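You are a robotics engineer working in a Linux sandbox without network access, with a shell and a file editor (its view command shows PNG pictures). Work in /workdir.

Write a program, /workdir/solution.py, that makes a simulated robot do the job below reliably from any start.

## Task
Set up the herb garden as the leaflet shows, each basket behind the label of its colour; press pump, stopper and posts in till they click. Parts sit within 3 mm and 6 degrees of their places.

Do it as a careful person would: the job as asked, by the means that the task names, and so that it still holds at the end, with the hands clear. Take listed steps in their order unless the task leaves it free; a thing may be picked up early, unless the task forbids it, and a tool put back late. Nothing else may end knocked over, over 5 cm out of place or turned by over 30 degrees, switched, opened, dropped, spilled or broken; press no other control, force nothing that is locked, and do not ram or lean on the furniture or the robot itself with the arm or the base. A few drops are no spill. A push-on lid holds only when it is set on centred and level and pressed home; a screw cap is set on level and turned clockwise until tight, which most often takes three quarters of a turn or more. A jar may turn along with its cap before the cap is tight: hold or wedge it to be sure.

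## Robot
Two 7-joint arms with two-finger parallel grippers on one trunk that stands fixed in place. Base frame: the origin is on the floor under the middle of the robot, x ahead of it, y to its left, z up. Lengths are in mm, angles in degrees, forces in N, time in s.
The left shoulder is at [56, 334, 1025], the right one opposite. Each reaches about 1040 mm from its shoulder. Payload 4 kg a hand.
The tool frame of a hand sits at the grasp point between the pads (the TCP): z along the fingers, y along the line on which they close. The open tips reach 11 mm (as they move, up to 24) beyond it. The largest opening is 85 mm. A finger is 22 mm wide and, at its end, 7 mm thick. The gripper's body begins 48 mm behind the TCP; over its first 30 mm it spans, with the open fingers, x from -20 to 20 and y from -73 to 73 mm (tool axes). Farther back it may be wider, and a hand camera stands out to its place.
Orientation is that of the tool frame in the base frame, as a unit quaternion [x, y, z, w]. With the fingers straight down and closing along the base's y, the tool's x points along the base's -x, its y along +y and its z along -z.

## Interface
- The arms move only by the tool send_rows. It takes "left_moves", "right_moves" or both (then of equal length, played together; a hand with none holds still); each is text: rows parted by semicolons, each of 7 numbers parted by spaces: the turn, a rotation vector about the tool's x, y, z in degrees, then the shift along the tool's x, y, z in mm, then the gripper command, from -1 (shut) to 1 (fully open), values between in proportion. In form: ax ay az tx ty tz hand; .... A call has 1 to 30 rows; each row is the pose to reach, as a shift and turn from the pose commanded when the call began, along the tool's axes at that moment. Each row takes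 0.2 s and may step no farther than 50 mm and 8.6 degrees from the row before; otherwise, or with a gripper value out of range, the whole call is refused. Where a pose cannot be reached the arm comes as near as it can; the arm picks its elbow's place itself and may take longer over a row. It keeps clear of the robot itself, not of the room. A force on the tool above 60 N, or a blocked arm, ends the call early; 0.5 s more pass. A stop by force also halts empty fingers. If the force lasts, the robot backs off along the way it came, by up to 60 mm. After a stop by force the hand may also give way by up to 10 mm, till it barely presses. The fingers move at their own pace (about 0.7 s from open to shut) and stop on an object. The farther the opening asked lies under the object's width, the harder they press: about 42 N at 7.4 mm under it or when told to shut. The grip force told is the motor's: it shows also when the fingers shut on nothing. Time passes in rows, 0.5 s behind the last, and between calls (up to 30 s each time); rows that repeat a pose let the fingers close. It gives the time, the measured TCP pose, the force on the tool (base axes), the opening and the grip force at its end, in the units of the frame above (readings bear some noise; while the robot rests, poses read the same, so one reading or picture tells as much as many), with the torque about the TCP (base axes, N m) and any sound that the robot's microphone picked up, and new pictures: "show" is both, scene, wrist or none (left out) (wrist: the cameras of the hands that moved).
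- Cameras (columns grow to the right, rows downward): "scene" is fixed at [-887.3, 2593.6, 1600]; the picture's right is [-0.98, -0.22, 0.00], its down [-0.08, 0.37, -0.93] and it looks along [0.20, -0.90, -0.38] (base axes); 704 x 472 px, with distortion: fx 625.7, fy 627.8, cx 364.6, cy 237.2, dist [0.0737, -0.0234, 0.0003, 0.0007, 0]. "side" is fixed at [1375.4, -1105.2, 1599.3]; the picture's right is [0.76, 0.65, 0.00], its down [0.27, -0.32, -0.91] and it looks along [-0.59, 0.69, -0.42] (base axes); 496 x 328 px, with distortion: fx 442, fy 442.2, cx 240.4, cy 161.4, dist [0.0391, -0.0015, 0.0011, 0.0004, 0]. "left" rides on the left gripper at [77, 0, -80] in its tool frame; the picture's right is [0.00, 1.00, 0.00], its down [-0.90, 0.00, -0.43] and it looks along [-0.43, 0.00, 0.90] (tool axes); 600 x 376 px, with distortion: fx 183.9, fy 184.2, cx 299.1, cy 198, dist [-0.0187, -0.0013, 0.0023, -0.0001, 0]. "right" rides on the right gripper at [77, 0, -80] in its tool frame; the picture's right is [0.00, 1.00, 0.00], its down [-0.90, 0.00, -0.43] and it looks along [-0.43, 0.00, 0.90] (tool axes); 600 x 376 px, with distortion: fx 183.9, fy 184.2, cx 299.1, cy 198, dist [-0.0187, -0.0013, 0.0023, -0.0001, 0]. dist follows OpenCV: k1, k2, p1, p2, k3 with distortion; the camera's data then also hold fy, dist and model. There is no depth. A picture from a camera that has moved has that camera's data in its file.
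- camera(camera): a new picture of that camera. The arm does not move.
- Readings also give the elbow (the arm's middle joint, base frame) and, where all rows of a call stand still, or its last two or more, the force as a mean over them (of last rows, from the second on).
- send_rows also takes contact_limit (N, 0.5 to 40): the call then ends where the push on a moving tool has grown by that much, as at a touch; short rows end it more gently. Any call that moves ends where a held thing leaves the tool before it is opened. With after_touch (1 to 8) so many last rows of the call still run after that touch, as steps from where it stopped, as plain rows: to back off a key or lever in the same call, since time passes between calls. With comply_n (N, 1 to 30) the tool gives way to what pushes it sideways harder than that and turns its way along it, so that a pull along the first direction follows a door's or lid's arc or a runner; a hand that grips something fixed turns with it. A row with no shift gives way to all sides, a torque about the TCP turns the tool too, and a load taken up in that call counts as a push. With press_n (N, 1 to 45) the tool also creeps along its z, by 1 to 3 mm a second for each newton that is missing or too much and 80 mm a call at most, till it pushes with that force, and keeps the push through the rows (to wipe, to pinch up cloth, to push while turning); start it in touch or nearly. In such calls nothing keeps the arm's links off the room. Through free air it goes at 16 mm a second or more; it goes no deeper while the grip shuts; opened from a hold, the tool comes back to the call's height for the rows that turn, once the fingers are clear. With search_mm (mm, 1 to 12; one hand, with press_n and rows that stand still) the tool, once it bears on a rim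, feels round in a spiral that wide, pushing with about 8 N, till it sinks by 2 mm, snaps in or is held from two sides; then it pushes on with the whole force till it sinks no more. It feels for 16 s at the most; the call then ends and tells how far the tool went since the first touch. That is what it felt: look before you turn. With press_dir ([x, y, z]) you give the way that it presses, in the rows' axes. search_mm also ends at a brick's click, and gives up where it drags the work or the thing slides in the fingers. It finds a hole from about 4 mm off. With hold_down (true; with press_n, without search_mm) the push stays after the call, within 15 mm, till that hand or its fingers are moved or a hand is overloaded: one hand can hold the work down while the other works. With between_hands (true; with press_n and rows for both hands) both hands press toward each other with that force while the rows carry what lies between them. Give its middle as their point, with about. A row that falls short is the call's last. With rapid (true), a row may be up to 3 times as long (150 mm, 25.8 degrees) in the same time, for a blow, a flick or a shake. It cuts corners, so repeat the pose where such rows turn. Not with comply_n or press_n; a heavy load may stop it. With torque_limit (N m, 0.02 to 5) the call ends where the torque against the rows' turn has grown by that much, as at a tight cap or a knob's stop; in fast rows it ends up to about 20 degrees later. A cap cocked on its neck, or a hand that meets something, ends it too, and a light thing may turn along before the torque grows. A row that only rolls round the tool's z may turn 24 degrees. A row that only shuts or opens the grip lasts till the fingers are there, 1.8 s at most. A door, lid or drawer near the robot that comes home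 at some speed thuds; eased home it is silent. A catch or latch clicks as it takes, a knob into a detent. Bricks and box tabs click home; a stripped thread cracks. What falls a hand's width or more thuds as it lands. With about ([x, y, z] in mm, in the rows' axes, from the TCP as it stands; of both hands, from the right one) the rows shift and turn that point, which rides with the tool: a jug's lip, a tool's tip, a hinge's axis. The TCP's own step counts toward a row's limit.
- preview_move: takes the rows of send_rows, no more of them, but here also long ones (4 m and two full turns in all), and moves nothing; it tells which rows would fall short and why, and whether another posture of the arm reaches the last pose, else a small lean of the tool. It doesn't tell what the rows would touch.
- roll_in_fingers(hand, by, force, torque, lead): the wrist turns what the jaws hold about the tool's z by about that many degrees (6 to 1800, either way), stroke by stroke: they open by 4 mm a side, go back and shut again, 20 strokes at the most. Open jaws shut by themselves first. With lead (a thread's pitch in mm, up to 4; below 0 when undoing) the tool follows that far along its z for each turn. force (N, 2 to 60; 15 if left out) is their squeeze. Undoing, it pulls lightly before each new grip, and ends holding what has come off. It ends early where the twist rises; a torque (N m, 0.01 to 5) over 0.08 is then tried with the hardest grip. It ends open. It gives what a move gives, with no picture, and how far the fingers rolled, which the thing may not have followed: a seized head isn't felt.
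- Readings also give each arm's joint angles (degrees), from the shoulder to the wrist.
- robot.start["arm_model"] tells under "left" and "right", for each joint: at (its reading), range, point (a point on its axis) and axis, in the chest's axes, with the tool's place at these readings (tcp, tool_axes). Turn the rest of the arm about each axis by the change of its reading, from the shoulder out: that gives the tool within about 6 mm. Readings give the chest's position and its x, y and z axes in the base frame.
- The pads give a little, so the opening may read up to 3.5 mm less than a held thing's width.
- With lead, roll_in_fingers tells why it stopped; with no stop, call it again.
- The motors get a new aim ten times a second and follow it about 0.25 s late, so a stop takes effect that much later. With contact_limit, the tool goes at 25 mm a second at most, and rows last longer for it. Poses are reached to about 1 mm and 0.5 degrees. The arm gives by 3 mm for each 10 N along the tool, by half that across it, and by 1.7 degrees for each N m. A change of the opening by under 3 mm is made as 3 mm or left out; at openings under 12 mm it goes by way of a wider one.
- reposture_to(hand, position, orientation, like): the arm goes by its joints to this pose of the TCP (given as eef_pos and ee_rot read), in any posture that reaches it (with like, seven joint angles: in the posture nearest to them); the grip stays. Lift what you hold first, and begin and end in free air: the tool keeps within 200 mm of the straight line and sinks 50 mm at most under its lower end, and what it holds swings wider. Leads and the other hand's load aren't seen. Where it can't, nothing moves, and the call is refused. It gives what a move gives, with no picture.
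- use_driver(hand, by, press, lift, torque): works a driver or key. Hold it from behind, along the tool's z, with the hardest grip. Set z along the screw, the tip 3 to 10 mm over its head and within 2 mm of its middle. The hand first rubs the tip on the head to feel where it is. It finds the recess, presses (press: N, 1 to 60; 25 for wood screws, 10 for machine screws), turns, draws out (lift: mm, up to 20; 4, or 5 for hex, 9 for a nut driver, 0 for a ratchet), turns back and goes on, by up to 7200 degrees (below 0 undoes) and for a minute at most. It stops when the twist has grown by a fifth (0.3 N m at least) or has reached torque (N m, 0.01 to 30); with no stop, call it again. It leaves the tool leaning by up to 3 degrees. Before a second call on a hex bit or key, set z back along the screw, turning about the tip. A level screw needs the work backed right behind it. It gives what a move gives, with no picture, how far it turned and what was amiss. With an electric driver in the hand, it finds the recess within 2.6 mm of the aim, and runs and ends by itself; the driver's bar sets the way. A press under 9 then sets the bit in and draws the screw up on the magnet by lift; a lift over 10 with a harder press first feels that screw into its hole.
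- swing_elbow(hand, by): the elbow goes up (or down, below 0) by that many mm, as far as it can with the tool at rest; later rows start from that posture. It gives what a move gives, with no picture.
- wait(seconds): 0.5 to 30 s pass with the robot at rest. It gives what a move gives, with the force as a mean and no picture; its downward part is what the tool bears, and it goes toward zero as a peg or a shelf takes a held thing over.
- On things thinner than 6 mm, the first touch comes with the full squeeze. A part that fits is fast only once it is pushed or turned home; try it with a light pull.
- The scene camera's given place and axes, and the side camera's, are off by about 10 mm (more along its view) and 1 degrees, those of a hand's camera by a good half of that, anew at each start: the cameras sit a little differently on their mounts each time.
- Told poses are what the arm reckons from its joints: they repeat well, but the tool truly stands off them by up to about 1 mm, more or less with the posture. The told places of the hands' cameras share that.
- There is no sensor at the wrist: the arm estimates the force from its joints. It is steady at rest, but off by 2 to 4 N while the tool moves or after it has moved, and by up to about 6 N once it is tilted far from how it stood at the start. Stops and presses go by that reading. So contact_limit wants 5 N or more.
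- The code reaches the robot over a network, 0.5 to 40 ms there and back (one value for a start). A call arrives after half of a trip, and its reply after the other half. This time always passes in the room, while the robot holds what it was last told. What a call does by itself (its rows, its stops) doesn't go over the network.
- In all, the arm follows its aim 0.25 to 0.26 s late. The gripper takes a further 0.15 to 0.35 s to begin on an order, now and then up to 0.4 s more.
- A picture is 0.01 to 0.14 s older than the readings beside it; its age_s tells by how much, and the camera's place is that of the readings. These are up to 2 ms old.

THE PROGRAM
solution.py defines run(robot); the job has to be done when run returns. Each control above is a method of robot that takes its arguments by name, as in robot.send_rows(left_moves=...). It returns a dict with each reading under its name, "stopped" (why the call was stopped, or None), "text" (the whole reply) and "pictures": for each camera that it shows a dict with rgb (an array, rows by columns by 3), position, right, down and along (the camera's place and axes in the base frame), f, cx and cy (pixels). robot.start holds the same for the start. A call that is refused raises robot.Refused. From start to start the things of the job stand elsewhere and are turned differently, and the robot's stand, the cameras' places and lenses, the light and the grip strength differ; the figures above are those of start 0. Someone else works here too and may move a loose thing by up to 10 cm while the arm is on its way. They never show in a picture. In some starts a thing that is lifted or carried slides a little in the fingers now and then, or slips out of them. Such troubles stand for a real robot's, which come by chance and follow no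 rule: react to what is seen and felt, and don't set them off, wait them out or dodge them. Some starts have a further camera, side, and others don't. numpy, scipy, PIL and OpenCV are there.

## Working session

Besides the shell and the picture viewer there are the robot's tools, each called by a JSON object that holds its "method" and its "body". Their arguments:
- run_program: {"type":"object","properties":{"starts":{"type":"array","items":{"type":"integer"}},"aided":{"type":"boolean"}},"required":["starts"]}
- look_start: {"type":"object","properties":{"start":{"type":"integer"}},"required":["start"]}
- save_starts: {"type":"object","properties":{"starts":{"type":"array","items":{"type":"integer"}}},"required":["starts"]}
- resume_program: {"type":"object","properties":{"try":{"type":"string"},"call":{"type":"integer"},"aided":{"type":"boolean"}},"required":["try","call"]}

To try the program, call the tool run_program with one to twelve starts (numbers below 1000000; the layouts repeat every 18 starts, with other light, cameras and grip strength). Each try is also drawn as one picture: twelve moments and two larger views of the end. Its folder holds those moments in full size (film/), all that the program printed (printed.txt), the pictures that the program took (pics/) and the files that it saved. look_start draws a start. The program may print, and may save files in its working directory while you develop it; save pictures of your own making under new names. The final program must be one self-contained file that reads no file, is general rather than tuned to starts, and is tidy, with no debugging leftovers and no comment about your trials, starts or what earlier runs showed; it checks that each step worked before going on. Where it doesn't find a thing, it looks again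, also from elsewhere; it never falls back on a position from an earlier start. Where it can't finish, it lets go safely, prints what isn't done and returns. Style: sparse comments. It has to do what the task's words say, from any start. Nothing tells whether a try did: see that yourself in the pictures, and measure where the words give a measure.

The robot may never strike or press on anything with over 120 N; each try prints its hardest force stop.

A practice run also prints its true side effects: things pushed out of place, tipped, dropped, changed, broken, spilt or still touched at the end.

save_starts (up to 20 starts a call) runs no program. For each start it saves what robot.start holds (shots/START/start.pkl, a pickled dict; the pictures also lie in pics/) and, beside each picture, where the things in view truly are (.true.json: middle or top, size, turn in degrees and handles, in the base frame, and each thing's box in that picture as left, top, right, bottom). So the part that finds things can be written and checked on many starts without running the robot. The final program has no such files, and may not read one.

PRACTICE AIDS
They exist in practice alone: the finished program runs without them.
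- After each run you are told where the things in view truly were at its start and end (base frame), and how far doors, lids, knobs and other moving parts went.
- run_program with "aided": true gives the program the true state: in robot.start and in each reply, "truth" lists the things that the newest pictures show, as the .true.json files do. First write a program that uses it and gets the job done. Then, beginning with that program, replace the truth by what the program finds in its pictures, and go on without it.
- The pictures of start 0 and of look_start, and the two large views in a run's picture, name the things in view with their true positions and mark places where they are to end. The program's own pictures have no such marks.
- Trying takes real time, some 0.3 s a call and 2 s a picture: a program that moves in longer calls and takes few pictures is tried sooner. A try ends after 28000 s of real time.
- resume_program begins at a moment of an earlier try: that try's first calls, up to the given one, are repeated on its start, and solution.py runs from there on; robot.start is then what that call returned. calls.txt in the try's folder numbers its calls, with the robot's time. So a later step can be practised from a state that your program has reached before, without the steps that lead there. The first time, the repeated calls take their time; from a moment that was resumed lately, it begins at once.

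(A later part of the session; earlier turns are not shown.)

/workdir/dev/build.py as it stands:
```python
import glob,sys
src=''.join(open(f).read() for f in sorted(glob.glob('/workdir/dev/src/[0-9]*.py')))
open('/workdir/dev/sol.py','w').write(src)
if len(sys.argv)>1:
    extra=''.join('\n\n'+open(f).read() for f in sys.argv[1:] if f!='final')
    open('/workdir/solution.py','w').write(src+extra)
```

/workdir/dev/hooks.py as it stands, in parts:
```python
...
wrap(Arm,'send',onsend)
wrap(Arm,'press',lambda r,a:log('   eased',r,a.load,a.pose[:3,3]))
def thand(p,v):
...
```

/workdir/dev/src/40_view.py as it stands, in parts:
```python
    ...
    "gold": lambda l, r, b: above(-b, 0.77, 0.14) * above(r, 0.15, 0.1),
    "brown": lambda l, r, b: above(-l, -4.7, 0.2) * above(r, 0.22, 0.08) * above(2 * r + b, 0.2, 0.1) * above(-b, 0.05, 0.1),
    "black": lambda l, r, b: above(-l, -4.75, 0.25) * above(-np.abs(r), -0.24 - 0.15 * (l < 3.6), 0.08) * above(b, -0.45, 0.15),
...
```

View /workdir/tmp/a.png

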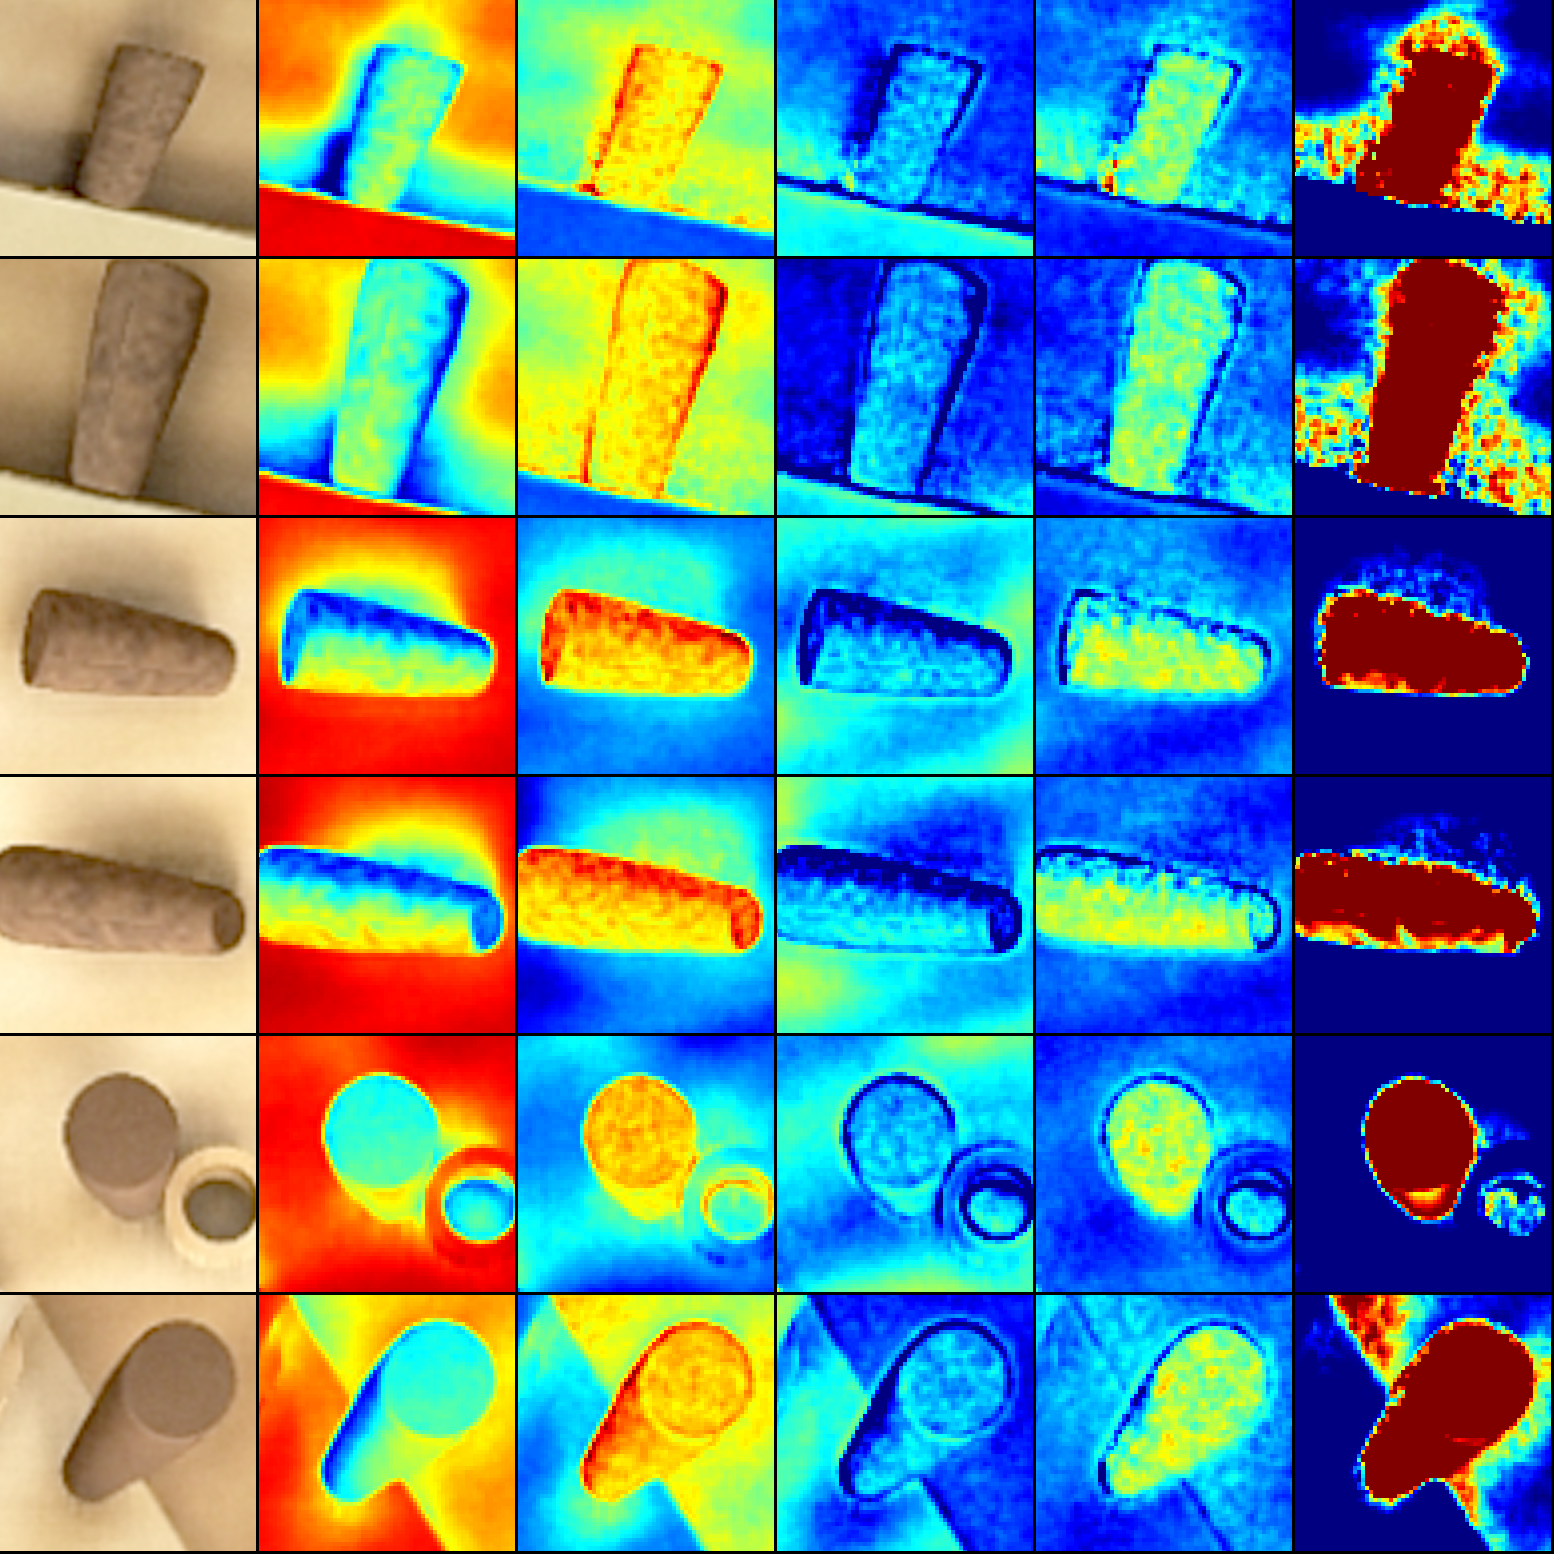

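```bash
cd /workdir/dev && sed -i 's/above(2 \* r + b, 0.2, 0.1)/above(2 * r + b, 0.22, 0.1)/' src/40_view.py && cat t_plan.py && python build.py && (sleep 5; python t_plan.py 0 1 2 3 4 5 6 7 8 > ../tmp/p1.txt 2>&1) & cd /workdir/dev; sleep 12; python t_plan.py 9 10 11 12 13 14 15 16 17 > ../tmp/p2.txt 2>&1; wait; cut -c1-330 ../tmp/p1.txt ../tmp/p2.txt
```

```text
from dv import *
import json
def layout(s):
    if os.path.exists(f'/workdir/tmp/det{s}.pkl'):
        S=[Part(*a) for a in pickle.load(open(f'/workdir/tmp/det{s}.pkl','rb'))];return S[1:]+S[:1]
    tr={}
    for k in range(s,78,18):
      for f in glob.glob(f'/workdir/shots/{k}/pics/*.true.json'):
        for t in json.load(open(f))['things']:
            if t['name'] in KIND and not any(n==t['name'] and norm(vec(*c)-t['centre'])<8 for n,c in tr): tr[t['name'],tuple(t['centre'])]=t
    S=[]
    for t in tr.values():
        p=Part(KIND[t['name']],COL.get(t['name']),tpose(t));p.truth=t;c=p.centre
        if t['tilt'] and p.kind in('plug','dome','bar'):
            R=turn(t['tilt']*X) if p.kind!='bar' else p.T[:3,:3]@turn(-t['tilt']*Y)
            if p.kind=='plug' and t['tilt']>80: R=turn(t['tilt']*Y*(1 if s==7 else 0)+t['tilt']*X*(s!=7))
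            p.T=pose(c-R@p.shape.centre,R)
        S.append(p)
    if not any(p.kind=='board' for p in S):
        y=max(p.centre[1] for p in S if p.kind=='post')+398;S.append(Part('board',None,pose((670,y,720))))
    B=[p for p in S if p.kind=='board'][0]
    return [p for p in S if p.kind!='tank']+[Part('tank',None,B.T@pose((84,0,12)))]
def desc(h,T): return '%s tilt%d tw%d d%d'%(h[0],angle(T[:3,2],-Z)*np.sign(T[2,0]+.01),twist_of(h,T)[0],norm(wrist_of(h,T)))
if __name__=='__main__':
  print(len(hand_points(40)),(hand_points(40)[:,1][:PAD_POINTS+2].round()).tolist()[-6:],{k:len(grasps(k)[0]) for k in HOLDS})
  for s in map(int,sys.argv[1:]):
    S=layout(s);tk=S[-1].T;dk=tk@pose((0,0,58));t0=time.time();out=[]
    steps=[('pump',None,tk@pose((*CRADLE,6))),('deck',None,dk),('stopper',None,dk@pose((*FILLER_SEAT,5)))]
    for k,z in(('basket',-25),('plug',-21),('dome',14)): steps+=[(k,c if k=='basket' else None,dk@pose((*at,z))) for c,at in zip(BASKET_COLOURS,BASKET_SEATS)]
    steps+=[('post',None,tk@pose((*at,47))) for at in POST_SEATS]+[('bar',None,tk@pose((0,0,168)))]
    for k,c,goal in steps:
        txt=''
        for n in range(5):
            C=[(route(p,goal,[o for o in S if o is not p]),p) for p in S if p.kind==k and p.colour==c and not p.placed]
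            C=[x for x in C if x[0]]
            if not C: txt+=' NONE';break
            L,p=min(C,key=lambda x:x[0].cost);G=inverse(p.T)@L.pick;ob=[o for o in S if o is not p]
            cs,tl=stances(k,L.target,G[None],vec(L.width),ob,[L.hand])
            pts=np.vstack([hand_points(round(L.width)),np.c_[to_local(G,p.shape.skin),0*p.shape.skin[:,0]]])
            w=way(L.hand,L.pick,tl[0,0],pts,ob)
            txt+=' [%.0f %s > %s %s]'%(L.cost,desc(L.hand,L.pick),desc(L.hand,tl[0,0])[2:],'NOWAY' if w is None else 'z%d'%max(T[2,3] for T in w))
            p.T=L.target
            if L.last: p.T=goal;p.placed=True;break
        if len(sys.argv)<4 or 'NO' in txt or txt.count('[')>(3 if k=='pump' else 1) or L.cost>27: print('  ',k,txt)
    print('start',s,len(S),'%.0fs'%(time.time()-t0))
499 [-20.0, -20.0, -20.0, -20.0, 27.0, 27.0] {'pump': 1292, 'deck': 298, 'stopper': 374, 'basket': 343, 'plug': 648, 'dome': 324, 'post': 451, 'bar': 749}
start 0 17 35s
start 1 17 34s
start 2 17 25s
start 3 17 38s
start 4 17 35s
start 5 17 28s
   deck  [19 l tilt10 tw34 d636 > tilt9 tw-67 d689 z810] [10 l tilt30 tw33 d574 > tilt30 tw31 d671 z868]
start 6 17 28s
   deck  [20 l tilt9 tw-86 d656 > tilt9 tw59 d684 z810] [9 l tilt19 tw-39 d628 > tilt20 tw21 d676 z869]
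   plug  [27 r tilt25 tw-15 d678 > tilt24 tw7 d478 z791] [16 r tilt-5 tw5 d649 > tilt80 tw4 d469 z903]
start 7 17 106s
   deck  [19 l tilt5 tw1 d669 > tilt10 tw-53 d651 z867] [10 r tilt30 tw82 d529 > tilt29 tw-29 d656 z868]
start 8 17 37s
499 [-20.0, -20.0, -20.0, -20.0, 27.0, 27.0] {'pump': 1292, 'deck': 298, 'stopper': 374, 'basket': 343, 'plug': 648, 'dome': 324, 'post': 451, 'bar': 749}
   deck  [19 l tilt9 tw8 d679 > tilt9 tw37 d591 z871] [10 l tilt30 tw-69 d561 > tilt30 tw27 d647 z868]
start 9 17 28s
start 10 17 29s
start 11 17 26s
start 12 17 25s
   pump  [29 l tilt50 tw2 d334 > tilt-40 tw-158 d548 z875]
start 13 17 26s
start 14 17 26s
start 15 17 38s
start 16 17 31s
   dome  [40 r tilt19 tw-3 d472 > tilt20 tw24 d657 z910] [31 l tilt-80 tw-98 d676 > tilt69 tw58 d450 z858] [12 r tilt7 tw-13 d594 > tilt30 tw26 d604 z871]
start 17 17 174s
```

```bash
cd /workdir/dev && python build.py hooks.py
```

```text
(no output)
```

{"method": "run_program", "body": {"starts": [31,5,9,11,12,16,2,15], "aided": true}}

```text
start 31: the program did not end by itself; ended at 123 s after 108 calls; force stops 0; side effects: none; picture: runs/031_start31/film.png
truly, at the start (base frame, mm): grow deck middle [740.0, 415.0, 746.0], turned -90.0 degrees; basil basket middle [765.0, -125.0, 756.0], turned -90.0 degrees; peat plug middle [859.0, -45.0, 743.0], turned 57.0 degrees; clear dome middle [567.0, 120.0, 747.0], turned -137.0 degrees; thyme basket middle [765.0, -197.0, 756.0], turned -90.0 degrees; peat plug middle [703.0, -105.0, 755.0], turned -66.0 degrees; clear dome middle [620.0, -142.0, 747.0], turned 148.0 degrees; dill basket middle [765.0, -53.0, 756.0], turned -90.0 degrees; peat plug middle [673.0, -319.0, 730.0], turned 1.0 degrees; clear dome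 middle [576.0, -236.0, 747.0], turned -34.0 degrees; light bar middle [566.0, 494.0, 740.0], turned 95.0 degrees; water pump middle [634.0, 368.0, 745.0], turned -85.0 degrees; filler stopper middle [590.0, 292.0, 743.0], turned -60.0 degrees; lamp post middle [760.0, -263.0, 801.0], turned -90.0 degrees; lamp post middle [685.0, -263.0, 801.0], turned -90.0 degrees; garden board middle [670.0, 135.0, 735.0], turned -90.0 degrees
truly, at the end (base frame, mm): grow deck middle [740.0, 415.0, 746.0], turned -90.0 degrees; basil basket middle [765.0, -125.0, 756.0], turned -90.0 degrees; peat plug middle [859.0, -45.0, 743.0], turned 57.0 degrees; clear dome middle [567.0, 120.0, 747.0], turned -137.0 degrees; thyme basket middle [765.0, -197.0, 756.0], turned -90.0 degrees; peat plug middle [703.0, -105.0, 755.0], turned -66.0 degrees; clear dome middle [620.0, -142.0, 747.0], turned 148.0 degrees; dill basket middle [765.0, -53.0, 756.0], turned -90.0 degrees; peat plug middle [673.0, -319.0, 730.0], turned 1.0 degrees; clear dome middle [576.0, -236.0, 747.0], turned -34.0 degrees; light bar middle [566.0, 494.0, 740.0], turned 95.0 degrees; water pump middle [634.0, 368.0, 745.0], turned -85.0 degrees; filler stopper middle [590.0, 292.0, 743.0], turned -60.0 degrees; lamp post middle [760.0, -263.0, 801.0], turned -90.0 degrees; lamp post middle [685.0, -263.0, 801.0], turned -90.0 degrees; teal gym shorts middle [959.0, -374.0, 754.0], its own corners (two of the hem, then the upper outer ends) [[913.0, -364.0, 721.0], [922.0, -493.0, 721.0], [1026.0, -492.0, 725.0], [1052.0, -344.0, 722.0]], the middle of its top edge [979.0, -450.0, 721.0], 18% lying open

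start 5: the program crashed; ended at 111 s after 87 calls; force stops 0; side effects: hg pump is still touched; picture: runs/031_start5/film.png
truly, at the start (base frame, mm): grow deck middle [695.0, 361.0, 746.0], turned -72.0 degrees; basil basket middle [765.0, -275.0, 756.0], turned -90.0 degrees; peat plug middle [853.0, -167.0, 743.0], turned 1.0 degrees; clear dome middle [600.0, 61.0, 747.0], turned -2.0 degrees; thyme basket middle [765.0, -347.0, 756.0], turned -90.0 degrees; peat plug middle [685.0, -213.0, 756.0], turned -118.0 degrees; clear dome middle [617.0, -279.0, 747.0], turned 162.0 degrees; dill basket middle [765.0, -203.0, 756.0], turned -90.0 degrees; peat plug middle [613.0, -348.0, 755.0], turned 169.0 degrees; clear dome middle [620.0, -410.0, 747.0], turned 88.0 degrees; light bar middle [570.0, 255.0, 740.0], turned -90.0 degrees; water pump middle [531.0, 83.0, 745.0], turned -140.0 degrees; filler stopper middle [657.0, 64.0, 743.0], turned 164.0 degrees; lamp post middle [760.0, -413.0, 801.0], turned -90.0 degrees; lamp post middle [685.0, -413.0, 801.0], turned -90.0 degrees; garden board middle [670.0, -15.0, 735.0], turned -90.0 degrees
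truly, at the end (base frame, mm): grow deck middle [695.0, 361.0, 746.0], turned -72.0 degrees; basil basket middle [765.0, -275.0, 756.0], turned -90.0 degrees; peat plug middle [853.0, -167.0, 743.0], turned 1.0 degrees; clear dome middle [600.0, 61.0, 747.0], turned -2.0 degrees; thyme basket middle [765.0, -347.0, 756.0], turned -90.0 degrees; peat plug middle [685.0, -213.0, 756.0], turned -118.0 degrees; clear dome middle [617.0, -279.0, 747.0], turned 162.0 degrees; dill basket middle [765.0, -203.0, 756.0], turned -90.0 degrees; peat plug middle [613.0, -348.0, 755.0], turned 169.0 degrees; clear dome middle [620.0, -410.0, 747.0], turned 88.0 degrees; light bar middle [570.0, 255.0, 740.0], turned -90.0 degrees; water pump middle [777.0, -15.0, 756.0], turned 89.0 degrees; filler stopper middle [657.0, 64.0, 743.0], turned 164.0 degrees; lamp post middle [760.0, -413.0, 801.0], turned -90.0 degrees; lamp post middle [685.0, -413.0, 801.0], turned -90.0 degrees; garden tank middle [754.0, -15.0, 764.0], turned -90.0 degrees
Traceback (most recent call last):
  File "solution.py", line 1722, in run
    try: _run(Spy(robot))
         ~~~~^^^^^^^^^^^^
  File "solution.py", line 1636, in run
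    job.work()
    ~~~~~~~~^^
  File "solution.py", line 1622, in work
    self.advance(steps[0])
    ~~~~~~~~~~~~^^^^^^^^^^
  File "solution.py", line 1583, in advance
    self.put(arm, leg, step)
    ~~~~~~~~^^^^^^^^^^^^^^^^
  File "solution.py", line 1513, in put
    if self.lower(arm, T, ENTRY[part.kind], nudges) and (part.kind not in CLICKING or arm.press(depths)):
                                                                                      ~~~~~~~~~^^^^^^^^
  File "solution.py", line 1674, in g
    r=f(*a,**k);after(r,*a);return r
                ~~~~~^^^^^^
TypeError: <lambda>() takes 2 positional arguments but 3 were given

start 9: the program crashed; ended at 130 s after 92 calls; force stops 0; side effects: hg pump is still touched; picture: runs/031_start9/film.png
truly, at the start (base frame, mm): grow deck middle [785.0, 379.0, 746.0], turned -171.0 degrees; basil basket middle [765.0, -225.0, 756.0], turned -90.0 degrees; peat plug middle [856.0, -120.0, 743.0], turned -49.0 degrees; clear dome middle [532.0, -132.0, 747.0], turned 105.0 degrees; thyme basket middle [765.0, -297.0, 756.0], turned -90.0 degrees; peat plug middle [646.0, -218.0, 755.0], turned 58.0 degrees; clear dome middle [657.0, -421.0, 735.0], turned 61.0 degrees; dill basket middle [765.0, -153.0, 756.0], turned -90.0 degrees; peat plug middle [751.0, -432.0, 743.0], turned -76.0 degrees; clear dome middle [619.0, -345.0, 747.0], turned -176.0 degrees; light bar middle [558.0, 368.0, 740.0], turned 94.0 degrees; water pump middle [612.0, 135.0, 745.0], turned -80.0 degrees; filler stopper middle [542.0, 127.0, 743.0], turned -115.0 degrees; lamp post middle [760.0, -363.0, 801.0], turned -90.0 degrees; lamp post middle [685.0, -363.0, 801.0], turned -90.0 degrees; garden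 board middle [670.0, 35.0, 735.0], turned -90.0 degrees
truly, at the end (base frame, mm): grow deck middle [785.0, 379.0, 746.0], turned -171.0 degrees; basil basket middle [765.0, -225.0, 756.0], turned -90.0 degrees; peat plug middle [856.0, -120.0, 743.0], turned -49.0 degrees; clear dome middle [532.0, -132.0, 747.0], turned 105.0 degrees; thyme basket middle [765.0, -297.0, 756.0], turned -90.0 degrees; peat plug middle [646.0, -218.0, 755.0], turned 58.0 degrees; clear dome middle [657.0, -421.0, 735.0], turned 61.0 degrees; dill basket middle [765.0, -153.0, 756.0], turned -90.0 degrees; peat plug middle [751.0, -432.0, 743.0], turned -76.0 degrees; clear dome middle [619.0, -345.0, 747.0], turned -176.0 degrees; light bar middle [558.0, 368.0, 740.0], turned 94.0 degrees; water pump middle [777.0, 35.0, 756.0], turned 90.0 degrees; filler stopper middle [542.0, 127.0, 743.0], turned -114.0 degrees; lamp post middle [760.0, -363.0, 801.0], turned -90.0 degrees; lamp post middle [685.0, -363.0, 801.0], turned -90.0 degrees; garden tank middle [754.0, 35.0, 764.0], turned -90.0 degrees
Traceback (most recent call last):
  File "solution.py", line 1722, in run
    try: _run(Spy(robot))
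         ~~~~^^^^^^^^^^^^
  File "solution.py", line 1636, in run
    job.work()
    ~~~~~~~~^^
  File "solution.py", line 1622, in work
    self.advance(steps[0])
    ~~~~~~~~~~~~^^^^^^^^^^
  File "solution.py", line 1583, in advance
    self.put(arm, leg, step)
    ~~~~~~~~^^^^^^^^^^^^^^^^
  File "solution.py", line 1513, in put
    if self.lower(arm, T, ENTRY[part.kind], nudges) and (part.kind not in CLICKING or arm.press(depths)):
                                                                                      ~~~~~~~~~^^^^^^^^
  File "solution.py", line 1674, in g
    r=f(*a,**k);after(r,*a);return r
                ~~~~~^^^^^^
TypeError: <lambda>() takes 2 positional arguments but 3 were given

start 11: the program crashed; ended at 157 s after 114 calls; force stops 0; side effects: hg pump is still touched; picture: runs/031_start11/film.png
truly, at the start (base frame, mm): grow deck middle [737.0, 197.0, 746.0], turned -92.0 degrees; basil basket middle [765.0, -325.0, 756.0], turned -90.0 degrees; peat plug middle [652.0, -284.0, 755.0], turned 50.0 degrees; clear dome middle [519.0, -159.0, 743.0], turned -70.0 degrees; thyme basket middle [765.0, -397.0, 756.0], turned -90.0 degrees; peat plug middle [850.0, -296.0, 743.0], turned -118.0 degrees; clear dome middle [634.0, -505.0, 744.0], turned -170.0 degrees; dill basket middle [765.0, -253.0, 756.0], turned -90.0 degrees; peat plug middle [705.0, -426.0, 755.0], turned -116.0 degrees; clear dome middle [723.0, -523.0, 735.0], turned 38.0 degrees; light bar middle [570.0, 205.0, 740.0], turned -90.0 degrees; water pump middle [632.0, 304.0, 745.0], turned -139.0 degrees; filler stopper middle [555.0, 37.0, 743.0], turned 49.0 degrees; lamp post middle [760.0, -463.0, 801.0], turned -90.0 degrees;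 lamp post middle [685.0, -463.0, 801.0], turned -90.0 degrees; garden board middle [670.0, -65.0, 735.0], turned -90.0 degrees
truly, at the end (base frame, mm): grow deck middle [737.0, 197.0, 746.0], turned -92.0 degrees; basil basket middle [765.0, -325.0, 756.0], turned -90.0 degrees; peat plug middle [652.0, -284.0, 755.0], turned 50.0 degrees; clear dome middle [519.0, -159.0, 743.0], turned -70.0 degrees; thyme basket middle [765.0, -397.0, 756.0], turned -90.0 degrees; peat plug middle [850.0, -296.0, 743.0], turned -118.0 degrees; clear dome middle [634.0, -505.0, 744.0], turned -169.0 degrees; dill basket middle [765.0, -253.0, 756.0], turned -90.0 degrees; peat plug middle [705.0, -426.0, 755.0], turned -116.0 degrees; clear dome middle [723.0, -523.0, 735.0], turned 38.0 degrees; light bar middle [570.0, 205.0, 740.0], turned -90.0 degrees; water pump middle [777.0, -65.0, 756.0], turned 90.0 degrees; filler stopper middle [555.0, 37.0, 743.0], turned 49.0 degrees; lamp post middle [760.0, -463.0, 801.0], turned -90.0 degrees; lamp post middle [685.0, -463.0, 801.0], turned -90.0 degrees; garden tank middle [754.0, -65.0, 764.0], turned -90.0 degrees
Traceback (most recent call last):
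  File "solution.py", line 1722, in run
    try: _run(Spy(robot))
         ~~~~^^^^^^^^^^^^
  File "solution.py", line 1636, in run
    job.work()
    ~~~~~~~~^^
  File "solution.py", line 1622, in work
    self.advance(steps[0])
    ~~~~~~~~~~~~^^^^^^^^^^
  File "solution.py", line 1583, in advance
    self.put(arm, leg, step)
    ~~~~~~~~^^^^^^^^^^^^^^^^
  File "solution.py", line 1513, in put
    if self.lower(arm, T, ENTRY[part.kind], nudges) and (part.kind not in CLICKING or arm.press(depths)):
                                                                                      ~~~~~~~~~^^^^^^^^
  File "solution.py", line 1674, in g
    r=f(*a,**k);after(r,*a);return r
                ~~~~~^^^^^^
TypeError: <lambda>() takes 2 positional arguments but 3 were given

start 12: the program crashed; ended at 524 s after 387 calls; force stops 0; side effects: hg pump is still touched; picture: runs/031_start12/film.png
truly, at the start (base frame, mm): grow deck middle [765.0, 284.0, 746.0], turned -117.0 degrees; basil basket middle [765.0, -325.0, 756.0], turned -90.0 degrees; peat plug middle [846.0, -218.0, 743.0], turned -127.0 degrees; clear dome middle [543.0, -423.0, 747.0], turned -83.0 degrees; thyme basket middle [765.0, -397.0, 756.0], turned -90.0 degrees; peat plug middle [660.0, -288.0, 755.0], turned 180.0 degrees; clear dome middle [581.0, -341.0, 747.0], turned 81.0 degrees; dill basket middle [765.0, -253.0, 756.0], turned -90.0 degrees; peat plug middle [699.0, -423.0, 755.0], turned -45.0 degrees; clear dome middle [695.0, -531.0, 735.0], turned 2.0 degrees; light bar middle [539.0, 242.0, 740.0], turned 81.0 degrees; water pump middle [577.0, -108.0, 745.0], turned 15.0 degrees; filler stopper middle [639.0, 122.0, 743.0], turned 12.0 degrees;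 lamp post middle [760.0, -463.0, 801.0], turned -90.0 degrees; lamp post middle [685.0, -463.0, 801.0], turned -90.0 degrees; garden board middle [670.0, -65.0, 735.0], turned -90.0 degrees
truly, at the end (base frame, mm): grow deck middle [765.0, 284.0, 746.0], turned -117.0 degrees; basil basket middle [765.0, -325.0, 756.0], turned -90.0 degrees; peat plug middle [846.0, -218.0, 743.0], turned -127.0 degrees; clear dome middle [543.0, -423.0, 747.0], turned -83.0 degrees; thyme basket middle [765.0, -397.0, 756.0], turned -90.0 degrees; peat plug middle [660.0, -288.0, 755.0], turned 180.0 degrees; clear dome middle [581.0, -341.0, 747.0], turned 81.0 degrees; dill basket middle [765.0, -253.0, 756.0], turned -90.0 degrees; peat plug middle [699.0, -423.0, 755.0], turned -45.0 degrees; clear dome middle [695.0, -531.0, 735.0], turned 2.0 degrees; light bar middle [539.0, 242.0, 740.0], turned 81.0 degrees; water pump middle [777.0, -65.0, 756.0], turned 90.0 degrees; filler stopper middle [639.0, 122.0, 743.0], turned 12.0 degrees; lamp post middle [760.0, -463.0, 801.0], turned -90.0 degrees; lamp post middle [685.0, -463.0, 801.0], turned -90.0 degrees; garden tank middle [754.0, -65.0, 764.0], turned -90.0 degrees
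169 pump: the pump has gone
Traceback (most recent call last):
  File "solution.py", line 1722, in run
    try: _run(Spy(robot))
         ~~~~^^^^^^^^^^^^
  File "solution.py", line 1636, in run
    job.work()
    ~~~~~~~~^^
  File "solution.py", line 1622, in work
    self.advance(steps[0])
    ~~~~~~~~~~~~^^^^^^^^^^
  File "solution.py", line 1583, in advance
    self.put(arm, leg, step)
    ~~~~~~~~^^^^^^^^^^^^^^^^
  File "solution.py", line 1513, in put
    if self.lower(arm, T, ENTRY[part.kind], nudges) and (part.kind not in CLICKING or arm.press(depths)):
                                                                                      ~~~~~~~~~^^^^^^^^
  File "solution.py", line 1674, in g
    r=f(*a,**k);after(r,*a);return r
                ~~~~~^^^^^^
TypeError: <lambda>() takes 2 positional arguments but 3 were given

start 16: the program crashed; ended at 110 s after 91 calls; force stops 0; side effects: hg pump is still touched; picture: runs/031_start16/film.png
truly, at the start (base frame, mm): grow deck middle [739.0, 418.0, 746.0], turned -92.0 degrees; basil basket middle [765.0, -175.0, 756.0], turned -90.0 degrees; peat plug middle [841.0, -141.0, 743.0], turned 43.0 degrees; clear dome middle [521.0, -77.0, 744.0], turned 57.0 degrees; thyme basket middle [765.0, -247.0, 756.0], turned -90.0 degrees; peat plug middle [672.0, -155.0, 755.0], turned 94.0 degrees; clear dome middle [685.0, -237.0, 747.0], turned -105.0 degrees; dill basket middle [743.0, -96.0, 756.0], turned -175.0 degrees; peat plug middle [596.0, -356.0, 743.0], turned 80.0 degrees; clear dome middle [595.0, -275.0, 747.0], turned -90.0 degrees; light bar middle [570.0, 355.0, 740.0], turned -90.0 degrees; water pump middle [539.0, 145.0, 745.0], turned -5.0 degrees; filler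 stopper middle [574.0, 30.0, 743.0], turned -93.0 degrees; lamp post middle [760.0, -313.0, 801.0], turned -90.0 degrees; lamp post middle [685.0, -313.0, 801.0], turned -90.0 degrees; garden board middle [670.0, 85.0, 735.0], turned -90.0 degrees
truly, at the end (base frame, mm): grow deck middle [739.0, 418.0, 746.0], turned -92.0 degrees; basil basket middle [765.0, -175.0, 756.0], turned -90.0 degrees; peat plug middle [841.0, -141.0, 743.0], turned 43.0 degrees; clear dome middle [521.0, -77.0, 744.0], turned 57.0 degrees; thyme basket middle [765.0, -247.0, 756.0], turned -90.0 degrees; peat plug middle [672.0, -155.0, 755.0], turned 94.0 degrees; clear dome middle [685.0, -237.0, 747.0], turned -105.0 degrees; dill basket middle [743.0, -96.0, 756.0], turned -175.0 degrees; peat plug middle [596.0, -356.0, 743.0], turned 80.0 degrees; clear dome middle [595.0, -275.0, 747.0], turned -90.0 degrees; light bar middle [570.0, 355.0, 740.0], turned -90.0 degrees; water pump middle [777.0, 85.0, 756.0], turned 90.0 degrees; filler stopper middle [574.0, 30.0, 743.0], turned -93.0 degrees; lamp post middle [760.0, -313.0, 801.0], turned -90.0 degrees; lamp post middle [685.0, -313.0, 801.0], turned -90.0 degrees; garden tank middle [754.0, 85.0, 764.0], turned -90.0 degrees
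Traceback (most recent call last):
  File "solution.py", line 1722, in run
    try: _run(Spy(robot))
         ~~~~^^^^^^^^^^^^
  File "solution.py", line 1636, in run
    job.work()
    ~~~~~~~~^^
  File "solution.py", line 1622, in work
    self.advance(steps[0])
    ~~~~~~~~~~~~^^^^^^^^^^
  File "solution.py", line 1583, in advance
    self.put(arm, leg, step)
    ~~~~~~~~^^^^^^^^^^^^^^^^
  File "solution.py", line 1513, in put
    if self.lower(arm, T, ENTRY[part.kind], nudges) and (part.kind not in CLICKING or arm.press(depths)):
                                                                                      ~~~~~~~~~^^^^^^^^
  File "solution.py", line 1674, in g
    r=f(*a,**k);after(r,*a);return r
                ~~~~~^^^^^^
TypeError: <lambda>() takes 2 positional arguments but 3 were given

start 2: the program crashed; ended at 217 s after 155 calls; force stops 0; side effects: hg pump is still touched; picture: runs/031_start2/film.png
truly, at the start (base frame, mm): grow deck middle [740.0, 365.0, 746.0], turned -90.0 degrees; basil basket middle [757.0, -166.0, 756.0], turned -170.0 degrees; peat plug middle [863.0, 113.0, 743.0], turned 2.0 degrees; clear dome middle [582.0, 7.0, 747.0], turned 169.0 degrees; thyme basket middle [765.0, -247.0, 756.0], turned -90.0 degrees; peat plug middle [685.0, -175.0, 755.0], turned -90.0 degrees; clear dome middle [775.0, -384.0, 735.0], turned -16.0 degrees; dill basket middle [765.0, -103.0, 756.0], turned -90.0 degrees; peat plug middle [645.0, -365.0, 743.0], turned 162.0 degrees; clear dome middle [578.0, -293.0, 747.0], turned 134.0 degrees; light bar middle [567.0, 240.0, 740.0], turned -92.0 degrees; water pump middle [643.0, 441.0, 745.0], turned -147.0 degrees; filler stopper middle [640.0, 365.0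, 743.0], turned -90.0 degrees; lamp post middle [760.0, -313.0, 801.0], turned -90.0 degrees; lamp post middle [685.0, -313.0, 801.0], turned -90.0 degrees; garden board middle [670.0, 85.0, 735.0], turned -90.0 degrees
truly, at the end (base frame, mm): grow deck middle [740.0, 365.0, 746.0], turned -90.0 degrees; basil basket middle [757.0, -166.0, 756.0], turned -170.0 degrees; peat plug middle [863.0, 113.0, 743.0], turned 2.0 degrees; clear dome middle [582.0, 7.0, 747.0], turned 169.0 degrees; thyme basket middle [765.0, -247.0, 756.0], turned -90.0 degrees; peat plug middle [685.0, -175.0, 755.0], turned -90.0 degrees; clear dome middle [775.0, -384.0, 735.0], turned -16.0 degrees; dill basket middle [765.0, -103.0, 756.0], turned -90.0 degrees; peat plug middle [645.0, -365.0, 743.0], turned 162.0 degrees; clear dome middle [578.0, -293.0, 747.0], turned 134.0 degrees; light bar middle [567.0, 240.0, 740.0], turned -92.0 degrees; water pump middle [777.0, 85.0, 756.0], turned 90.0 degrees; lamp post middle [760.0, -313.0, 801.0], turned -90.0 degrees; lamp post middle [685.0, -313.0, 801.0], turned -90.0 degrees; garden tank middle [754.0, 85.0, 764.0], turned -90.0 degrees; garden board middle [670.0, 85.0, 735.0], turned -90.0 degrees
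68 pump: the pump has gone
Traceback (most recent call last):
  File "solution.py", line 1722, in run
    try: _run(Spy(robot))
         ~~~~^^^^^^^^^^^^
  File "solution.py", line 1636, in run
    job.work()
    ~~~~~~~~^^
  File "solution.py", line 1622, in work
    self.advance(steps[0])
    ~~~~~~~~~~~~^^^^^^^^^^
  File "solution.py", line 1583, in advance
    self.put(arm, leg, step)
    ~~~~~~~~^^^^^^^^^^^^^^^^
  File "solution.py", line 1513, in put
    if self.lower(arm, T, ENTRY[part.kind], nudges) and (part.kind not in CLICKING or arm.press(depths)):
                                                                                      ~~~~~~~~~^^^^^^^^
  File "solution.py", line 1674, in g
    r=f(*a,**k);after(r,*a);return r
                ~~~~~^^^^^^
TypeError: <lambda>() takes 2 positional arguments but 3 were given

start 15: the program crashed; ended at 179 s after 118 calls; force stops 0; side effects: hg pump is still touched; picture: runs/031_start15/film.png
truly, at the start (base frame, mm): grow deck middle [742.0, 314.0, 746.0], turned -90.0 degrees; basil basket middle [765.0, -325.0, 756.0], turned -90.0 degrees; peat plug middle [646.0, -215.0, 755.0], turned -63.0 degrees; clear dome middle [575.0, 13.0, 747.0], turned 137.0 degrees; thyme basket middle [765.0, -397.0, 756.0], turned -90.0 degrees; peat plug middle [706.0, -283.0, 755.0], turned 63.0 degrees; clear dome middle [577.0, -459.0, 747.0], turned 158.0 degrees; dill basket middle [765.0, -253.0, 756.0], turned -90.0 degrees; peat plug middle [703.0, -428.0, 755.0], turned 66.0 degrees; clear dome middle [759.0, -518.0, 741.0], turned -37.0 degrees; light bar middle [570.0, 205.0, 740.0], turned -90.0 degrees; water pump middle [581.0, -73.0, 745.0], turned 130.0 degrees; filler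 stopper middle [640.0, 110.0, 743.0], turned 14.0 degrees; lamp post middle [760.0, -463.0, 801.0], turned -90.0 degrees; lamp post middle [685.0, -463.0, 801.0], turned -90.0 degrees; garden board middle [670.0, -65.0, 735.0], turned -90.0 degrees
truly, at the end (base frame, mm): grow deck middle [742.0, 314.0, 746.0], turned -90.0 degrees; basil basket middle [765.0, -325.0, 756.0], turned -90.0 degrees; peat plug middle [646.0, -215.0, 755.0], turned -63.0 degrees; clear dome middle [575.0, 13.0, 747.0], turned 137.0 degrees; thyme basket middle [765.0, -397.0, 756.0], turned -90.0 degrees; peat plug middle [706.0, -283.0, 755.0], turned 63.0 degrees; clear dome middle [577.0, -459.0, 747.0], turned 158.0 degrees; dill basket middle [765.0, -253.0, 756.0], turned -90.0 degrees; peat plug middle [703.0, -428.0, 755.0], turned 66.0 degrees; clear dome middle [759.0, -518.0, 741.0], turned -38.0 degrees; light bar middle [570.0, 205.0, 740.0], turned -90.0 degrees; water pump middle [781.0, -64.0, 760.0], turned 90.0 degrees; filler stopper middle [640.0, 110.0, 743.0], turned 14.0 degrees; lamp post middle [760.0, -463.0, 801.0], turned -90.0 degrees; lamp post middle [685.0, -463.0, 801.0], turned -90.0 degrees; garden tank middle [754.0, -65.0, 764.0], turned -90.0 degrees
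Traceback (most recent call last):
  File "solution.py", line 1722, in run
    try: _run(Spy(robot))
         ~~~~^^^^^^^^^^^^
  File "solution.py", line 1636, in run
    job.work()
    ~~~~~~~~^^
  File "solution.py", line 1622, in work
    self.advance(steps[0])
    ~~~~~~~~~~~~^^^^^^^^^^
  File "solution.py", line 1583, in advance
    self.put(arm, leg, step)
    ~~~~~~~~^^^^^^^^^^^^^^^^
  File "solution.py", line 1513, in put
    if self.lower(arm, T, ENTRY[part.kind], nudges) and (part.kind not in CLICKING or arm.press(depths)):
                                                                                      ~~~~~~~~~^^^^^^^^
  File "solution.py", line 1674, in g
    r=f(*a,**k);after(r,*a);return r
                ~~~~~^^^^^^
TypeError: <lambda>() takes 2 positional arguments but 3 were given
```

```bash
cd /workdir/dev && sed -i "s/wrap(Arm,'press',lambda r,a:/wrap(Arm,'press',lambda r,a,*_:/" hooks.py; cd ../runs; ls 031_start31; cat 031_start31/printed.txt | tail -5; cut -c1-230 031_start31/log.txt; tail -3 031_start31/calls.txt | cut -c1-200; echo; cut -c1-250 031_start12/log.txt | grep -v bear; echo; cut -c1-200 031_start15/log.txt
```

```text
calls.txt
film
film.png
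log.txt
pics
printed.txt
solution.py
[3 p0 9s]    reposture left [-50.  30. -35.  90.  35.  55.  17.] -> [-73.  16. -49.  94.   7.  61.  24.] 
[6 p0 18s]    reposture right [-50.  30. -35.  90.  35.  55.  17.] -> [-73.  17. -49.  94.   7.  61.  24.] 
[56 p16 161s] stock ['stopper LOST'] [] steps left 15 {'left': (array([-2.4, -2.7, -2.1,  0.1,  0.1, -0.1]), array([0.9, 0.9, 0.9])), 'right': (array([ 2.9,  1.7, -3.4,  0.1, -0.1,  0.4]), array([0.9, 0.9, 0.8]))}
106 121.2 s preview_move
107 123.2 s send_rows
108 123.2 s camera

[3 p0 17s]    reposture left [-50.  30. -35.  90.  35.  55.  17.] -> [-73.  17. -49.  94.   7.  61.  24.] 
[6 p0 31s]    reposture right [-50.  30. -35.  90.  35.  55.  17.] -> [-73.  17. -49.  94.   7.  61.  24.] 
[56 p16 234s] stock ['deck LOST', 'bar LOST', 'dome LOST'] [] steps left 15 {'left': (array([-5.4, -2.3, 15.4,  0.2,  0.1,  0. ]), array([0.9, 0.8, 0.8])), 'right': (array([-5.1, -6.5,  1.5, -0.5, -0.1, -0.8]), array([0.9, 0.9, 0.9]))}
[108 p32 434s] stock ['deck LOST'] [] steps left 15 
[160 p48 531s] stock ['deck LOST', 'bar LOST'] [] steps left 15 
[166 p50 557s] INSPECT pump right [ 576.1 -108.3  744.2] err[-0.9 -0.3 -0.8] tilt 90/90 yaw -164.4/15 pump 0.70/174
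[169 p51 566s] !! pump: the pump has gone
[225 p67 647s] stock ['deck LOST', 'bar LOST'] [] steps left 15 
[277 p83 738s] stock ['deck LOST', 'bar LOST'] [] steps left 15 
[329 p99 833s] stock ['deck LOST', 'bar LOST'] [] steps left 15 
[335 p101 873s] INSPECT pump right [ 603.7 -171.   745. ] err[-1.3 -1.   0. ] tilt 90/90 yaw -165.1/15 pump 0.80/181
[340 p102 891s]    down left 0.3 xy [0.1 0.1] load [ 0.1 -1.   0.5] w 60.5 
[343 p103 896s]   picked c28 tilt-19 tw-80 d579 STAGE w 40.0/40.0 f 42.9 [  4  55  -2  78 -22  53 -66] pump 0.73/128 TRUE[ 0.  -0.6  0. ] tilt 90/90
[347 p104 908s]   inhand [-0.3 -0.1 -0.2] [-0.   0.3 -0.1] pump 0.65/142 TRUE[ 1.1 -0.4 -0.3] tilt 0/0
[347 p104 908s]   over tilt69 tw-56 d425 [ 89  77  45 115 -53 -32 -31]
[349 p104 911s]    down left 2.3 xy [0.2 0.1] load [-0.6 -0.3  3.7] w 40.0 
[359 p106 925s] INSPECT pump right [579.1  -5.5 750.4] err[-0.9 -0.5  0.4] tilt 0/0 yaw -89.8/90 pump 0.77/184
[364 p107 932s]    down left -0.1 xy [0.3 0.7] load [ 0.5 -0.9  0.6] w 60.5 
[367 p108 937s]   picked c12 tilt19 tw-38 d531 last w 40.0/40.0 f 42.5 [ 48  50  17  90  -2  25 -37] pump 0.82/103 TRUE[ 0.5 -1.1  0.5] tilt 0/0
[370 p109 944s]   inhand [-0.4 -0.1 -0.3] [-0.1 -0.4 -0. ] pump 0.80/135 TRUE[ 0.2 -0.5  0.5] tilt 0/0
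[370 p109 944s]   over tilt20 tw-23 d669 [ 27  61  12  47  -4  54 -21] tank 0.59/311 err[-1.  -0.9  0.7] tilt 0/0 yaw -90.0/-90
[374 p109 953s]    down left 8.4 xy [0.3 0.2] load [-0.8  0.1  1.5] w 40.0 STOP
[376 p109 957s]    down left 4.7 xy [0.4 0.4] load [-0.4 -1.2  5.4] w 40.0 
[386 p109 979s]    stop None heard snap
[387 p109 984s] end cpu 180

[3 p0 13s]    reposture left [-50.  30. -35.  90.  35.  55.  17.] -> [-73.  17. -49.  94.   6.  61.  25.] 
[6 p0 22s]    reposture right [-50.  30. -35.  90.  35.  55.  17.] -> [-73.  16. -49.  95.   6.  61.  24.] 
[56 p16 203s] stock [] [] steps left 15 {'left': (array([-4.3, -4.4, -1.2,  0.2,  0.7, -0.3]), array([1.1, 1.1, 1.2])), 'right': (array([ 3.4,  5.4, -5. ,  0.1, -0.3, -0.5]), array([0.9, 0.9, 1. ]))}
[64 p18 371s] INSPECT pump left [580.9 -73.6 745.9] err[-0.1 -0.6  0.9] tilt 90/90 yaw -49.1/130 pump 0.71/169
[69 p19 403s]    down left -0.3 xy [0.1 0.1] load [ 0.1 -0.1 -0.8] w 60.5 
[72 p20 412s]   picked c28 tilt-20 tw69 d695 STAGE w 40.0/40.0 f 41.3 [ 23  72 -21  41   1  76 -71] pump 0.52/123 TRUE[-1.6 -0.7  1.1] tilt 90/90
[76 p21 425s]   inhand [-0.5 -0.3 -0.4] [-0.   1.2 -0. ] pump 0.49/144 TRUE[ 0.2 -0.3  0.7] tilt 0/0
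[76 p21 425s]   over tilt68 tw31 d574 [ 94  89  65  83  -9 -17 -70]
[78 p21 428s]    down left 2.2 xy [-0.4  0.2] load [ 0.1 -0.6  4.2] w 40.0 
[90 p23 448s] INSPECT pump right [ 580.3 -306.9  749.3] err[-0.7 -0.9 -0.7] tilt 0/0 yaw -119.1/60 pump 0.67/194
[95 p24 456s]    down left -0.3 xy [0.1 0.4] load [ 1.  -0.7 -0.2] w 60.5 
[98 p25 462s]   picked c13 tilt20 tw-39 d439 last w 40.0/40.0 f 41.9 [ 17  42  10 109  24  14 -62] pump 0.69/99 TRUE[-0.2 -1.4 -0.5] tilt 0/0
[101 p26 472s]   inhand [ 0.3 -0.1  0.3] [ 0.  -0.4 -0. ] pump 0.74/125 TRUE[ 0.5 -0.8  0.2] tilt 0/1
[101 p26 472s]   over tilt20 tw-23 d669 [ 20  61 -10  47  20  55 -33] tank 0.54/372 err[ 0.6 -1.   4.1] tilt 0/0 yaw -90.1/-90
[105 p26 480s]    down left 3.3 xy [0.9 0.4] load [-0.7 -1.   5.3] w 40.0 
[106 p26 483s]    bear [-2.1 -2.   8.9] [778.7 -65.6 779.6] [-1.5 -0.1 -8.3] [10.  6. -4.] 
[107 p26 485s]    bear [-2.7 -1.8 12.3] [778.7 -65.6 779.6] [ -2.9  -0.7 -12. ] [ 11.  -2. -11.] 
[108 p26 488s]    bear [-0.3 -1.7 14.3] [778.4 -65.6 779.5] [ -4.   -1.4 -14.9] [ 25. -25.   2.] 
[109 p26 490s]    bear [-2.  -2.3 17.5] [778.4 -65.6 779.4] [ -4.6  -2.  -16.9] [ 25. -15.  -2.] 
[110 p26 492s]    bear [-0.5 -0.3 17.9] [778.3 -65.7 779.4] [ -5.5  -2.6 -19. ] [-21.  -8. -12.] 
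[111 p26 494s]    bear [ 0.9 -0.2 19.4] [778.  -65.6 778.9] [ -5.8  -3.  -20.5] [-15. -19.  -9.] 
[112 p26 496s]    bear [-1.5 -1.7 22.1] [778.  -65.5 778.9] [ -6.2  -3.5 -23. ] [ 22. -16. -10.] 
[113 p26 498s]    bear [ 0.5 -0.3 22.8] [777.8 -65.6 778.8] [ -6.9  -4.  -24.9] [-10. -12.  -8.] 
[114 p26 500s]    bear [-0.7 -0.4 24.9] [777.8 -65.6 778.7] [ -7.3  -4.4 -26.9] [-18. -17. -13.] 
[115 p26 502s]    bear [-1.  -0.7 27. ] [777.8 -65.7 778.6] [ -8.   -4.8 -28.9] [-20. -17. -20.] 
[116 p26 505s]    bear [ 0.4  0.4 27.8] [777.7 -65.7 778.5] [ -8.7  -5.2 -30.9] [-13. -26.  -3.] 
[117 p26 507s]    bear [-1.5 -0.6 31. ] [777.6 -65.7 778.4] [ -9.   -5.5 -32.9] [-13. -22. -18.] 
[118 p26 511s]    stop stopped in row 1 (right hand): the arm was blocked; the commanded pose is now the measured one heard None
[118 p26 511s]    bear [ 0.5 -1.4  2.2] [778.3 -66.  778.3] [0. 0. 0.] [17.  7. -3.]  the arm was blocked; the commanded pose
[118 p26 511s] end cpu 73
```

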